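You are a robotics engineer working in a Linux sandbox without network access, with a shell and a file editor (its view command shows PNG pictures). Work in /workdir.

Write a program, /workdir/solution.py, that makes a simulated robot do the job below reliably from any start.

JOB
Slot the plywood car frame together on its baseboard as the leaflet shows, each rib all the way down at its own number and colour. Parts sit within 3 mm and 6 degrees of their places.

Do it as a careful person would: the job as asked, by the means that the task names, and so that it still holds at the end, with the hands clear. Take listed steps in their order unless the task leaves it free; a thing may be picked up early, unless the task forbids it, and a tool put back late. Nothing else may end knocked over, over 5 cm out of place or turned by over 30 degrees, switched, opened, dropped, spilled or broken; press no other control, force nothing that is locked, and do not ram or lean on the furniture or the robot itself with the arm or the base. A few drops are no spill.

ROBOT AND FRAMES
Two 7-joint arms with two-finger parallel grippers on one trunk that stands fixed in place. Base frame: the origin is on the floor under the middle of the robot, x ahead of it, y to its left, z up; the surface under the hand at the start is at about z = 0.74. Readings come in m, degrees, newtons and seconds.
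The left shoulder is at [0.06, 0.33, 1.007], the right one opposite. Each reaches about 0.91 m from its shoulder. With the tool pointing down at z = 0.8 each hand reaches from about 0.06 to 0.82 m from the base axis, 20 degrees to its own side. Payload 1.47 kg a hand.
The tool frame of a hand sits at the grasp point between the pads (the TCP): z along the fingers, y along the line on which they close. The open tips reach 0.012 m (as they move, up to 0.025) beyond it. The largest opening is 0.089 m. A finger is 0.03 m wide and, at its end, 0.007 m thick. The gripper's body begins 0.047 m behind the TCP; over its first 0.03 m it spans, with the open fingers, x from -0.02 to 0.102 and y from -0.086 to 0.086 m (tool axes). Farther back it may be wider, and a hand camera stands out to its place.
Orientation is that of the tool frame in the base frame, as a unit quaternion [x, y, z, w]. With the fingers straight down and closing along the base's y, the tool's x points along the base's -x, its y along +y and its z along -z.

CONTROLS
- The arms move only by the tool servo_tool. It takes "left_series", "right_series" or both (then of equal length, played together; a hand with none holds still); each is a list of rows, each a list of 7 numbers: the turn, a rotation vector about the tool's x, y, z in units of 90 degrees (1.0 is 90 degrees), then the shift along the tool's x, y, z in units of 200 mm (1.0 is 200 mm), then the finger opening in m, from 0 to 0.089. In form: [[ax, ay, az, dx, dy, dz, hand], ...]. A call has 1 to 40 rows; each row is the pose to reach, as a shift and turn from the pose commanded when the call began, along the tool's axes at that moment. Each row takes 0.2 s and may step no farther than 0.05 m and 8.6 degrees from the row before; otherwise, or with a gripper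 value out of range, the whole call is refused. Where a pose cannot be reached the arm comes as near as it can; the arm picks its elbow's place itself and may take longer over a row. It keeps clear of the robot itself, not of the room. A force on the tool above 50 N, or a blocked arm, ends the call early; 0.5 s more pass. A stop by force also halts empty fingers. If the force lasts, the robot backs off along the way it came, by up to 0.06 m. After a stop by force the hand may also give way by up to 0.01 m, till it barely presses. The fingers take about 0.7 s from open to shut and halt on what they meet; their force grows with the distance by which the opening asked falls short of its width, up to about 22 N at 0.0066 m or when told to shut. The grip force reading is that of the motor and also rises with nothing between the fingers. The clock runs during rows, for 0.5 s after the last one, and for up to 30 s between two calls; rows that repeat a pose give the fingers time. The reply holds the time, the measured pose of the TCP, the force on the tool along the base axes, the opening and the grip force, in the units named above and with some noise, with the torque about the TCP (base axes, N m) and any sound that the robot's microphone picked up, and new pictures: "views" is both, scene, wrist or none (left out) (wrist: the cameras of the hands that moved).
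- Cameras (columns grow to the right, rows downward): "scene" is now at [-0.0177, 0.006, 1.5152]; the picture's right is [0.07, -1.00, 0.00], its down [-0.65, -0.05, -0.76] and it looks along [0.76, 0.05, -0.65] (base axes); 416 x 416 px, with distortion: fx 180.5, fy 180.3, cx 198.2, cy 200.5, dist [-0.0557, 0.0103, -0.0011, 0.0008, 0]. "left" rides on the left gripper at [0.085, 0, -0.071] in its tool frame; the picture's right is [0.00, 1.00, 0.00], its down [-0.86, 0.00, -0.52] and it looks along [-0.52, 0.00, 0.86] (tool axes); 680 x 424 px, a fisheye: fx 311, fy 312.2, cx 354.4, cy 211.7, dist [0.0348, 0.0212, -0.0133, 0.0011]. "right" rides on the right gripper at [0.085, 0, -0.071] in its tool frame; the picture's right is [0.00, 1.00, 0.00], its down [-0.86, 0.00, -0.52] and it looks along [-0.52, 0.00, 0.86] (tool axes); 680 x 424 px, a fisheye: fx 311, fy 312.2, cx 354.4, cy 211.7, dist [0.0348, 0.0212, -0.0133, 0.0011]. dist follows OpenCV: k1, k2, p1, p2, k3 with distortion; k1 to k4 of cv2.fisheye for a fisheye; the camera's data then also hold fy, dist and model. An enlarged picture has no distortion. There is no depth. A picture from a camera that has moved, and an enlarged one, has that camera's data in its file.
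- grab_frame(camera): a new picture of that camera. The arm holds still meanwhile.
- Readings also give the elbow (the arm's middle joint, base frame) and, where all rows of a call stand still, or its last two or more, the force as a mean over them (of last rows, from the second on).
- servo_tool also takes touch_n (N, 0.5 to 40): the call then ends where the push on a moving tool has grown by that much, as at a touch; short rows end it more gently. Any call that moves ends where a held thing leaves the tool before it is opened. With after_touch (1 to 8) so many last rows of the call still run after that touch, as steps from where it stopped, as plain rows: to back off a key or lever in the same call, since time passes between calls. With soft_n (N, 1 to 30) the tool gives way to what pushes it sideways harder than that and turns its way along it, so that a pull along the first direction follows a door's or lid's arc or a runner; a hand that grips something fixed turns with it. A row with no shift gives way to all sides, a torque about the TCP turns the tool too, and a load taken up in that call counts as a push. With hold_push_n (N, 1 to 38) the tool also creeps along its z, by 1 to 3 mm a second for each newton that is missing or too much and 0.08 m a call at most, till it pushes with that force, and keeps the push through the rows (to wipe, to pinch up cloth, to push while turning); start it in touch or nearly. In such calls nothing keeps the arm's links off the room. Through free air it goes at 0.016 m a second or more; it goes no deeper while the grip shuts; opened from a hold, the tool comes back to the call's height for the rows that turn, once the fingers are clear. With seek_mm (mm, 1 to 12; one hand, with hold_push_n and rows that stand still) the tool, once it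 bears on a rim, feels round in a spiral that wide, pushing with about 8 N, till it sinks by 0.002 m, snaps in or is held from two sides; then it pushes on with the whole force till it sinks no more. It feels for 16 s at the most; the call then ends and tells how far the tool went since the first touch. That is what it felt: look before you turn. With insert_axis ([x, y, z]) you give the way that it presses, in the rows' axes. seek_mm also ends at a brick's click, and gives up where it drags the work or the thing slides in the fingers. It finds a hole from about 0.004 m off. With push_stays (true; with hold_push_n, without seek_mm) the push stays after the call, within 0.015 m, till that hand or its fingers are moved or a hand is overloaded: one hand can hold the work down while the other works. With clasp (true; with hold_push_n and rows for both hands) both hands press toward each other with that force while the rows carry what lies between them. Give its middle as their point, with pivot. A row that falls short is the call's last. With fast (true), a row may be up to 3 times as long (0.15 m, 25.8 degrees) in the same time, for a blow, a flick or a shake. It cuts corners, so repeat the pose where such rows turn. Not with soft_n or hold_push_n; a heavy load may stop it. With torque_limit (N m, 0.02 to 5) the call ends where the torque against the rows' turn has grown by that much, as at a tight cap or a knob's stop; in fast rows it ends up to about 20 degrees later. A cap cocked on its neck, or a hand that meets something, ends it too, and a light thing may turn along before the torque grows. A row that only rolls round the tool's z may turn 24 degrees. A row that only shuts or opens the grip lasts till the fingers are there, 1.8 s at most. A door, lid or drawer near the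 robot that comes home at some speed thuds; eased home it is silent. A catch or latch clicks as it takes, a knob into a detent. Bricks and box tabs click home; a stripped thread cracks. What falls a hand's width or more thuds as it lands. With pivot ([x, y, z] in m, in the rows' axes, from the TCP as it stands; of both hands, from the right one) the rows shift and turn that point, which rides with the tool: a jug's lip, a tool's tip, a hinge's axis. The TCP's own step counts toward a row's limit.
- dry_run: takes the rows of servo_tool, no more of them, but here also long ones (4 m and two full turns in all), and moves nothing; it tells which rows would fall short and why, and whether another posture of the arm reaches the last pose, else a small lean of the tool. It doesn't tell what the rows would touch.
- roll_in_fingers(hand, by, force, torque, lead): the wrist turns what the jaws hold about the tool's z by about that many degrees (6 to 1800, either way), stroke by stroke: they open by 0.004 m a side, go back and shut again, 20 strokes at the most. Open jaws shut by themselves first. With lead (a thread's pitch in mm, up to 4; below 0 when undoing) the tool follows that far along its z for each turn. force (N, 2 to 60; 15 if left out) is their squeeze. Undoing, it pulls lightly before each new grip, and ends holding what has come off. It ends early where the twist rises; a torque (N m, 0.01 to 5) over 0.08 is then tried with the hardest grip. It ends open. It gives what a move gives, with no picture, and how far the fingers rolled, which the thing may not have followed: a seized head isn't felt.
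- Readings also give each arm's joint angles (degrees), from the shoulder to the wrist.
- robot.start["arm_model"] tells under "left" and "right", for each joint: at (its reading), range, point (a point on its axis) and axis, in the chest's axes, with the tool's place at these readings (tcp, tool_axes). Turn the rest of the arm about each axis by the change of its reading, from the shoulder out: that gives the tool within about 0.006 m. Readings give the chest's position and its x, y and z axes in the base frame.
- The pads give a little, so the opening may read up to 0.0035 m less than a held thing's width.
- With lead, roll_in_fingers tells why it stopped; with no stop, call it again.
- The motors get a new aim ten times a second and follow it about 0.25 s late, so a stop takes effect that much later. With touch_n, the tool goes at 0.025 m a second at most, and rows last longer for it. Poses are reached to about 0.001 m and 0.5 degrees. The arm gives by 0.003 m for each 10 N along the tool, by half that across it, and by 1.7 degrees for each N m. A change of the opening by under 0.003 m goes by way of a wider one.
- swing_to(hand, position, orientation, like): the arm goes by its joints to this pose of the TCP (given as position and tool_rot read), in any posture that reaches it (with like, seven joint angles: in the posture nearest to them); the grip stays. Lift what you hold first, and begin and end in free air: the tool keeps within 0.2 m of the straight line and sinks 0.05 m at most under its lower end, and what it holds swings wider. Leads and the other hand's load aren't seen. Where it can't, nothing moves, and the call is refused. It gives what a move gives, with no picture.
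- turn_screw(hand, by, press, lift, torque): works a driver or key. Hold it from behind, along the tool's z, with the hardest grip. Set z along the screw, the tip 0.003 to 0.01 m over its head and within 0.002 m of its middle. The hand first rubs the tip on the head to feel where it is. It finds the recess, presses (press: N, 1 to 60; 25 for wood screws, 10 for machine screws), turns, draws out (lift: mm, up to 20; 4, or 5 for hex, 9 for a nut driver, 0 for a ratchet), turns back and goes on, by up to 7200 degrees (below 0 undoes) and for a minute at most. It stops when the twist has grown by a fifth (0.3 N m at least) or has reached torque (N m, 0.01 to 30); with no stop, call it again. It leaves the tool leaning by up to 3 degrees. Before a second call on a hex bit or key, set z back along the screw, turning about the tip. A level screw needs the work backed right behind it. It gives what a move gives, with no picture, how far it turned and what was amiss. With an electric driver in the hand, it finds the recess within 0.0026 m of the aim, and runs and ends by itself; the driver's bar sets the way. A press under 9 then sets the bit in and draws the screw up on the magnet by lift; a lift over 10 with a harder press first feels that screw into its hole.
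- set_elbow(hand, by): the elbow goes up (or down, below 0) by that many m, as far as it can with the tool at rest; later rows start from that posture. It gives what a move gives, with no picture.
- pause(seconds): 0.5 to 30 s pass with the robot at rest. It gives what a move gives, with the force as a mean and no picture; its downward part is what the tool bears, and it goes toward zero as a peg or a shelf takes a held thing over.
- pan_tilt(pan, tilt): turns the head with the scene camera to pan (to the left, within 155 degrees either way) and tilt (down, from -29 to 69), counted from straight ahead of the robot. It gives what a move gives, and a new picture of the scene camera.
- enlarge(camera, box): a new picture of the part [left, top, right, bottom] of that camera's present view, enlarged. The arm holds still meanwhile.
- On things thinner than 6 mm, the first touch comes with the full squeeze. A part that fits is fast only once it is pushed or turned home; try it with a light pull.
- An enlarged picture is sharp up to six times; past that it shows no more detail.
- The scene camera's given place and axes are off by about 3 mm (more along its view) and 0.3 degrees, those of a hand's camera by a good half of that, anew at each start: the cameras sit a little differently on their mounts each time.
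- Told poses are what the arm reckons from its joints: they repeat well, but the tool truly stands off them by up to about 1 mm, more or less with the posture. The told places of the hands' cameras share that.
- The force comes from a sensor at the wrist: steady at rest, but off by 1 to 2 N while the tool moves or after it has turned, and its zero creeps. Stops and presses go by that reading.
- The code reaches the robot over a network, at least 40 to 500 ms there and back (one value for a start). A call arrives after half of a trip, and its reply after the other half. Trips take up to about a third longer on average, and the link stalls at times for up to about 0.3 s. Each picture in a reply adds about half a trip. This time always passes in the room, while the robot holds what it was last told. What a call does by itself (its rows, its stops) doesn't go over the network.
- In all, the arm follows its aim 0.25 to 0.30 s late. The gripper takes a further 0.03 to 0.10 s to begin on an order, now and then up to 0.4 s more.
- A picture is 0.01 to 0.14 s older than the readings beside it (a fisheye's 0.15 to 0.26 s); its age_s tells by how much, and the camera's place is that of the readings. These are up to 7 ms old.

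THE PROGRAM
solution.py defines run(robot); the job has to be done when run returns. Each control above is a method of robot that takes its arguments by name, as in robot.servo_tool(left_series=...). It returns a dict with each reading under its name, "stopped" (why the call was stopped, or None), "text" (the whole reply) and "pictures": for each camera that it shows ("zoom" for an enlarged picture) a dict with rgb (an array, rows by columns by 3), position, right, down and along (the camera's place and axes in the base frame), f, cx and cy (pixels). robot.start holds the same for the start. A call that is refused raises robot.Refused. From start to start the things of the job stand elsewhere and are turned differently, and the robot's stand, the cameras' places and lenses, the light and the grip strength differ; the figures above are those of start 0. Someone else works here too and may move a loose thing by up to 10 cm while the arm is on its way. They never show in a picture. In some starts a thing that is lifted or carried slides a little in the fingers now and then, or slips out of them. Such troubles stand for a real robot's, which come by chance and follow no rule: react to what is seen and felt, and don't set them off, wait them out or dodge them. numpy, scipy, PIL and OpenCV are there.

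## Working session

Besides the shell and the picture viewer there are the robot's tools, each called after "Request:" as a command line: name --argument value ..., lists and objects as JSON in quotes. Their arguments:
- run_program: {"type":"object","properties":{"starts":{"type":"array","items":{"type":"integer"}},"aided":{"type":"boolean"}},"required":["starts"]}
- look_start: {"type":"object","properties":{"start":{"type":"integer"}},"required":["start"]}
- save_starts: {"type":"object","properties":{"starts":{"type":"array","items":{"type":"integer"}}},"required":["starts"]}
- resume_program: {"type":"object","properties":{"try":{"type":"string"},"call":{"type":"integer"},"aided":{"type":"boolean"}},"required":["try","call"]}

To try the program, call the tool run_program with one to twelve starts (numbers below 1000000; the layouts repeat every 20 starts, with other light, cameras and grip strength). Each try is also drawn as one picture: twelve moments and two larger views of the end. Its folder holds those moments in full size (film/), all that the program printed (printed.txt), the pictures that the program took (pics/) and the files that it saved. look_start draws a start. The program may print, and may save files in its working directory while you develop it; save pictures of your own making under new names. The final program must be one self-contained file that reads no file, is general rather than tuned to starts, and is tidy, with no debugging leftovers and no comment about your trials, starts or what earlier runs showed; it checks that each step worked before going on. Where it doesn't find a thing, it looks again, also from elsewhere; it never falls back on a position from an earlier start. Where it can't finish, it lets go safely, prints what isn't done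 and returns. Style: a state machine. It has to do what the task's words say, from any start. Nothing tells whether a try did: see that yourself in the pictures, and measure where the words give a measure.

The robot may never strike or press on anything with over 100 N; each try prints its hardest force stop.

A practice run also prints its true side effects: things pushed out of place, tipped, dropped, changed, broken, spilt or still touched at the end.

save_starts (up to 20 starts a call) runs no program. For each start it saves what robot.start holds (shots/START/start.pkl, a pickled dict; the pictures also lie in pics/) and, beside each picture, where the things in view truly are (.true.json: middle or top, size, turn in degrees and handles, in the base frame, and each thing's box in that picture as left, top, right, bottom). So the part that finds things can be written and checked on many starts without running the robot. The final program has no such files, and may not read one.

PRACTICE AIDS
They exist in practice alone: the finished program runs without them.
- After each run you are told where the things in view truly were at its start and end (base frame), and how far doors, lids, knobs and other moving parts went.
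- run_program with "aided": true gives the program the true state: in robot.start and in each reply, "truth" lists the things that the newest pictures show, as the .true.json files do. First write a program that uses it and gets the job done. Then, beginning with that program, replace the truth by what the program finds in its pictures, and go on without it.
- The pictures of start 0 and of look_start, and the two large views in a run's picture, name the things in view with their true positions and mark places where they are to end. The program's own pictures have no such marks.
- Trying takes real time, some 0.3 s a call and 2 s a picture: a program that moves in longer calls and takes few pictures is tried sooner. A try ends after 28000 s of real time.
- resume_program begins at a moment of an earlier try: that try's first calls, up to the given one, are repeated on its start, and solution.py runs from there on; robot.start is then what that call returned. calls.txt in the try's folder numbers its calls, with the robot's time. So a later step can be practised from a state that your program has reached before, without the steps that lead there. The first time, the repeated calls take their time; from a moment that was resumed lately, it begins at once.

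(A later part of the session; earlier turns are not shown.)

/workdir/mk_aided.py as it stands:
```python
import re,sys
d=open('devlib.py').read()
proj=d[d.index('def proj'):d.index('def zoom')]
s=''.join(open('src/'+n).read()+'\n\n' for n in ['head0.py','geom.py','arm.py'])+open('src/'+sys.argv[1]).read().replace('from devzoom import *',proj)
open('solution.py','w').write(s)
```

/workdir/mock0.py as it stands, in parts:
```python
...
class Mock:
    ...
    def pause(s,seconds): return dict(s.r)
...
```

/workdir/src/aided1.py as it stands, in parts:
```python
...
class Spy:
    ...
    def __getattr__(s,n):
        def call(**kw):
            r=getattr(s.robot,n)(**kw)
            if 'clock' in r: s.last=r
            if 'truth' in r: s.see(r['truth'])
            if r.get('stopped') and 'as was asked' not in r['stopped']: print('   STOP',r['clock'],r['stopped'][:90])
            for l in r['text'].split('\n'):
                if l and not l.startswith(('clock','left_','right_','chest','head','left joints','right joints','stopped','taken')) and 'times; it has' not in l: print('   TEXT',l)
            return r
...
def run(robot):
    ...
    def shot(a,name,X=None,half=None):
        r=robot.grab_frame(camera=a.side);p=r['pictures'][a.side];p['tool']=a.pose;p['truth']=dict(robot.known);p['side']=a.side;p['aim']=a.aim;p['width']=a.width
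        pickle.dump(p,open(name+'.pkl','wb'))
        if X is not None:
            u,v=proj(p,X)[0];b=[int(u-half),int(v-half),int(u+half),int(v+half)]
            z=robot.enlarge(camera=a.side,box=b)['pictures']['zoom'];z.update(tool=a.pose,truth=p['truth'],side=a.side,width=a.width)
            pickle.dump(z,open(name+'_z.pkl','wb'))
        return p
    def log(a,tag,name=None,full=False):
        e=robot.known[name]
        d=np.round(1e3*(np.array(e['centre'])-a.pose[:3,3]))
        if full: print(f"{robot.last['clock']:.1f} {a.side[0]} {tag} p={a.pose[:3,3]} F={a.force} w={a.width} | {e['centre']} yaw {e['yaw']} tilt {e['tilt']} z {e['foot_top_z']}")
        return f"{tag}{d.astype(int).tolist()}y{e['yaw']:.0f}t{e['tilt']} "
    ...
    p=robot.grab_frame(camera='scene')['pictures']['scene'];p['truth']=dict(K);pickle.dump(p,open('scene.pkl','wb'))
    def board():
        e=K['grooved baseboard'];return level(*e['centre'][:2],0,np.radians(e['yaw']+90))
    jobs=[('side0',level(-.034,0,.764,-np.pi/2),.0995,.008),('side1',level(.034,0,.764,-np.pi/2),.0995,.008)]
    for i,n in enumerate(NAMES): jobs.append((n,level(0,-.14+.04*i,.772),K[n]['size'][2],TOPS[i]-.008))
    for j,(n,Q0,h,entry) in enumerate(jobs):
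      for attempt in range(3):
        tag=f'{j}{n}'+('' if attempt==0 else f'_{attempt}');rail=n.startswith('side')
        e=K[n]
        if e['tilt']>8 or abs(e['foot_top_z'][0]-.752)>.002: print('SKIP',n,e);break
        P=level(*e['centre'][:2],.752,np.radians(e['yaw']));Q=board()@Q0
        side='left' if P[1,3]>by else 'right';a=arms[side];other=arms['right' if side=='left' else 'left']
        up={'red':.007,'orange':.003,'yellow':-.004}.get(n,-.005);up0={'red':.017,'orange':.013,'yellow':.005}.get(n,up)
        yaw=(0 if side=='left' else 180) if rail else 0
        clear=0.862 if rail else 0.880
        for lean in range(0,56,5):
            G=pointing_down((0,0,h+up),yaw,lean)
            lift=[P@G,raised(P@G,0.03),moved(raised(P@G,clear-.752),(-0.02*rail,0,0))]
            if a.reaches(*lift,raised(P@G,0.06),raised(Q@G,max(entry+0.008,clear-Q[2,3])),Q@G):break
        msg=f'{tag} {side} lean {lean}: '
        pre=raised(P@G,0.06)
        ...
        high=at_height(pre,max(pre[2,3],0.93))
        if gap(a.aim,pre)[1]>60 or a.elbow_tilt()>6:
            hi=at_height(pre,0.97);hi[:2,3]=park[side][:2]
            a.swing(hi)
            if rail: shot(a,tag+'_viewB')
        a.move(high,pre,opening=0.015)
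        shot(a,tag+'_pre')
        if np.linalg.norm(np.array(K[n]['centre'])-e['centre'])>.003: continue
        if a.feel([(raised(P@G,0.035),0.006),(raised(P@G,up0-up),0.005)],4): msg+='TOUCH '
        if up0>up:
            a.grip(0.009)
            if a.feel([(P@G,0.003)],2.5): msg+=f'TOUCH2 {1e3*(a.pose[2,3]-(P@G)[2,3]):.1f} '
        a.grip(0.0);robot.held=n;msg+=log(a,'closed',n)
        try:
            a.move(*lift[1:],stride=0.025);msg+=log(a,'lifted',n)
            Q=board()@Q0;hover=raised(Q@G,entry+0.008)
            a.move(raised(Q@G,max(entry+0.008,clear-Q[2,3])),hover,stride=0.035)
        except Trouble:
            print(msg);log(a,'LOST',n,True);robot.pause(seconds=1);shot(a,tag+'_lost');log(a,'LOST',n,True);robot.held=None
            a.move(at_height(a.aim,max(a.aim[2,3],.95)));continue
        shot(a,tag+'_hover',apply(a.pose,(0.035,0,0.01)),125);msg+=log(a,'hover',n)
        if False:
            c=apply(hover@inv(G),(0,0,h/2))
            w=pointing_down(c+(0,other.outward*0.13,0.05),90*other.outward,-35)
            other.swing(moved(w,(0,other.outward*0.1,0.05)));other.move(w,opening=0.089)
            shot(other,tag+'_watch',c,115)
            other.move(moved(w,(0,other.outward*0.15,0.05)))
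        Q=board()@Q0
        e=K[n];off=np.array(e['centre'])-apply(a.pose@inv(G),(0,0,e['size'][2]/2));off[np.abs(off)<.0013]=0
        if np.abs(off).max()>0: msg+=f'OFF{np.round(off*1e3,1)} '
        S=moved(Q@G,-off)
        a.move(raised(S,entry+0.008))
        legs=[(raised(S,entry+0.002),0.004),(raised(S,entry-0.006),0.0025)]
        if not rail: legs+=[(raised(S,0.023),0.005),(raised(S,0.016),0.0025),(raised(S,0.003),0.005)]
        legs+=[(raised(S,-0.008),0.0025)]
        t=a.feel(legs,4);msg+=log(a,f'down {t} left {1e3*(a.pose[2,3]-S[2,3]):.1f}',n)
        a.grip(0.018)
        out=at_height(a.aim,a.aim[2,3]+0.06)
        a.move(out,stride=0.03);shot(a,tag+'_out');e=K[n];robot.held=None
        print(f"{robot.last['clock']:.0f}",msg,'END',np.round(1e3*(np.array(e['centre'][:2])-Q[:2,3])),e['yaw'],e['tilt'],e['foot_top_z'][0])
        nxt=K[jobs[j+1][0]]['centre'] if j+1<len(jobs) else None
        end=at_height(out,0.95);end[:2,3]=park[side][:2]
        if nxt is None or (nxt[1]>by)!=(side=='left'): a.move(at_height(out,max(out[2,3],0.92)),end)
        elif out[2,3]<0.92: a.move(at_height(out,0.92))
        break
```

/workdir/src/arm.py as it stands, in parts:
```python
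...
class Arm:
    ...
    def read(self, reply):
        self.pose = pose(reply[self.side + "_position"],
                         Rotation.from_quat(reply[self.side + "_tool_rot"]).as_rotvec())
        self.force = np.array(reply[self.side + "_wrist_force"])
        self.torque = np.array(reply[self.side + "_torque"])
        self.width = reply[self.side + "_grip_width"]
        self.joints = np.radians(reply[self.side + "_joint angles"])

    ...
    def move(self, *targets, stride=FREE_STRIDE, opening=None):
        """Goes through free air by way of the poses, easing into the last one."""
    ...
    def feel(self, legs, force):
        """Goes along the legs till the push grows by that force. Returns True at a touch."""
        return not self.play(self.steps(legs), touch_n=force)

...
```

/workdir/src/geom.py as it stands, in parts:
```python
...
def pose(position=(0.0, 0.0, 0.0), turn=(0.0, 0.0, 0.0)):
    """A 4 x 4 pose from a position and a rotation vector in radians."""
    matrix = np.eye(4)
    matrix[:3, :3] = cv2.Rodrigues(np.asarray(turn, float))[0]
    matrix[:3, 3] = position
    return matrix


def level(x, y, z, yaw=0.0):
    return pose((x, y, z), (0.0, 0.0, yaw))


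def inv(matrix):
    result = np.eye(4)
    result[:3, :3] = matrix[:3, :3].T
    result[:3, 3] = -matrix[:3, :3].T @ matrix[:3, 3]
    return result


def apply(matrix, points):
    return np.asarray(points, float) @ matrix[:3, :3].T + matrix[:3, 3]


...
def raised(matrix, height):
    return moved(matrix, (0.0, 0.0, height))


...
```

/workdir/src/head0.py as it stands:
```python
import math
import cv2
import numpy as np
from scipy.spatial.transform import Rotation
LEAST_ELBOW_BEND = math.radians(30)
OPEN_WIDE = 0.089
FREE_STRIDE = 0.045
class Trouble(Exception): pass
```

View /workdir/v/a.png

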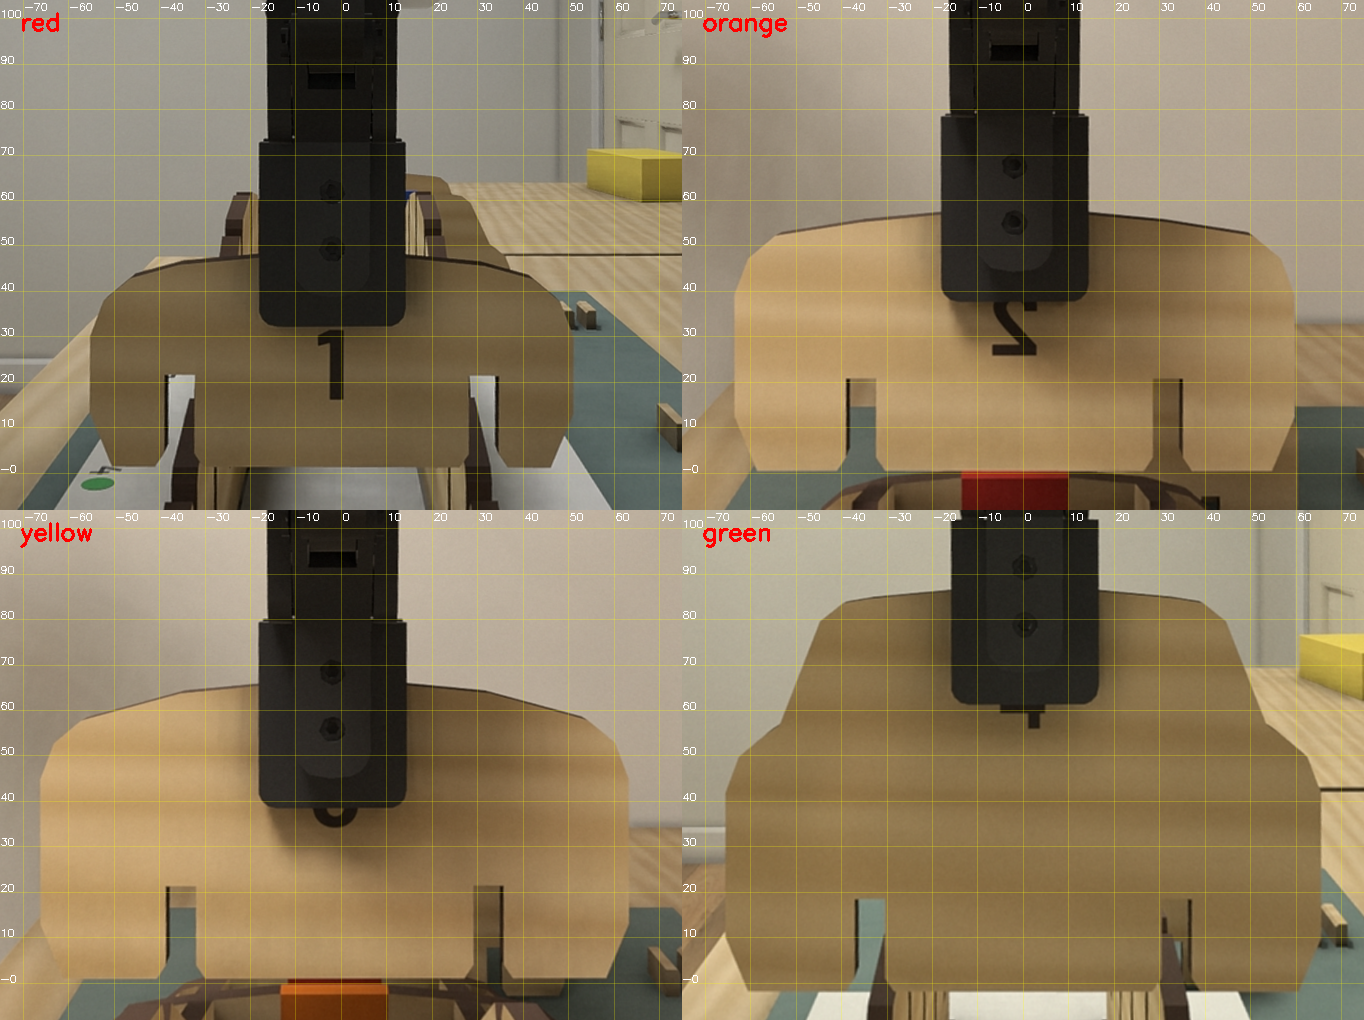

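View /workdir/v/b.png

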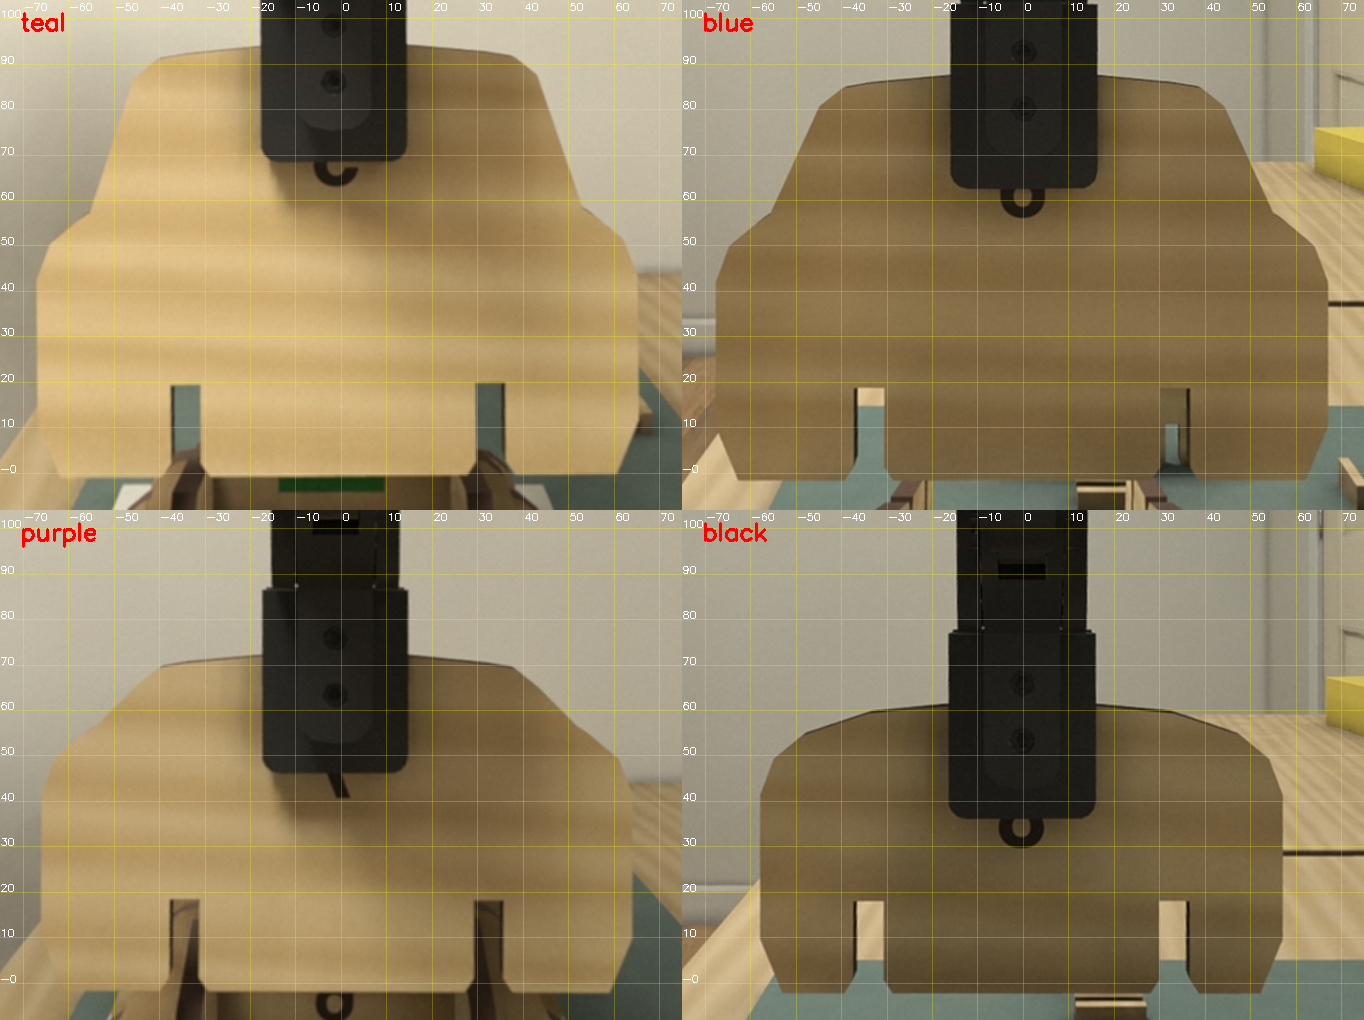

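```bash
cd /workdir && python - <<'E'
s=open('src/aided1.py').read()
s=s.replace("up={'red':.007,'orange':.003,'yellow':-.004}.get(n,-.005);up0={'red':.017,'orange':.013,'yellow':.005}.get(n,up)","up={'red':.0125,'orange':.0085,'yellow':.0005}.get(n,-.005);up0=up")
s=s.replace("""        if e['tilt']>8 or abs(e['foot_top_z'][0]-.752)>.002: print('SKIP',n,e);break
        P=level(*e['centre'][:2],.752,np.radians(e['yaw']));Q=board()@Q0
""","""        if e['tilt']>12 or abs(e['foot_top_z'][0]-.752)>.002: print('SKIP',n,e);break
        P=level(*e['centre'][:2],.752,np.radians(e['yaw']));Q=board()@Q0
        o=apply(inv(P),HOME[n])[1];P=P@pose((0,o,0));L=P@pose(turn=(math.atan2(o,h/2),0,0)) if e['tilt']>1 else P
""")
s=s.replace("    def board():","    HOME={n:np.array(e['centre']) for n,e in K.items()}\n    def board():")
s=s.replace("""        if a.feel([(raised(P@G,0.035),0.006),(raised(P@G,up0-up),0.005)],4): msg+='TOUCH '
""","""        if L is not P: a.move(L@raised(G,.045));msg+=f'leaning {e["tilt"]} '
        if a.feel([(L@raised(G,0.035),0.006),(L@G,0.005)],4): msg+='TOUCH '
""")
s=s.replace("""        try:
            a.move(*lift[1:],stride=0.025)""","""        if a.width<.003: print(msg,'EMPTY');a.move(high,opening=.015);continue
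        if L is not P: a.move(P@G)
        try:
            a.move(*lift[1:],stride=0.012)""")
s=s.replace("""        print(f"{robot.last['clock']:.0f}",msg,'END'""","""        if 'OFF' in msg or 'TOUCH' in msg or attempt or abs(a.aim[2,3]-.06-S[2,3])>.002: print(f"{robot.last['clock']:.0f}",msg,'END'""")
s=s.replace("off[np.abs(off)<.0013]=0","off[np.abs(off)<.002]=0")
s=s.replace("if l and not l.startswith((","if l and 'would meet' not in l and not l.startswith((")
s=s.replace("print(msg);log(a,'LOST',n,True);robot.pause(seconds=1);shot(a,tag+'_lost');log(a,'LOST',n,True)","robot.pause(seconds=1);shot(a,tag+'_lost');log(a,f'{msg} LOST at {1e3*(a.pose[2,3]-(P@G)[2,3]):.0f} home {HOME[n][:2]}',n,True)")
open('src/aided1.py','w').write(s)
E
python mk_aided.py aided1.py; python mock0.py | tail -1 | cut -c1-100
```

```text
0 9black left lean 0: closed[0, 0, -27]y0t0 lifted[0, 0, -155]y0t0 hover[35, 195, -119]y0t0 OFF[ 35.
```

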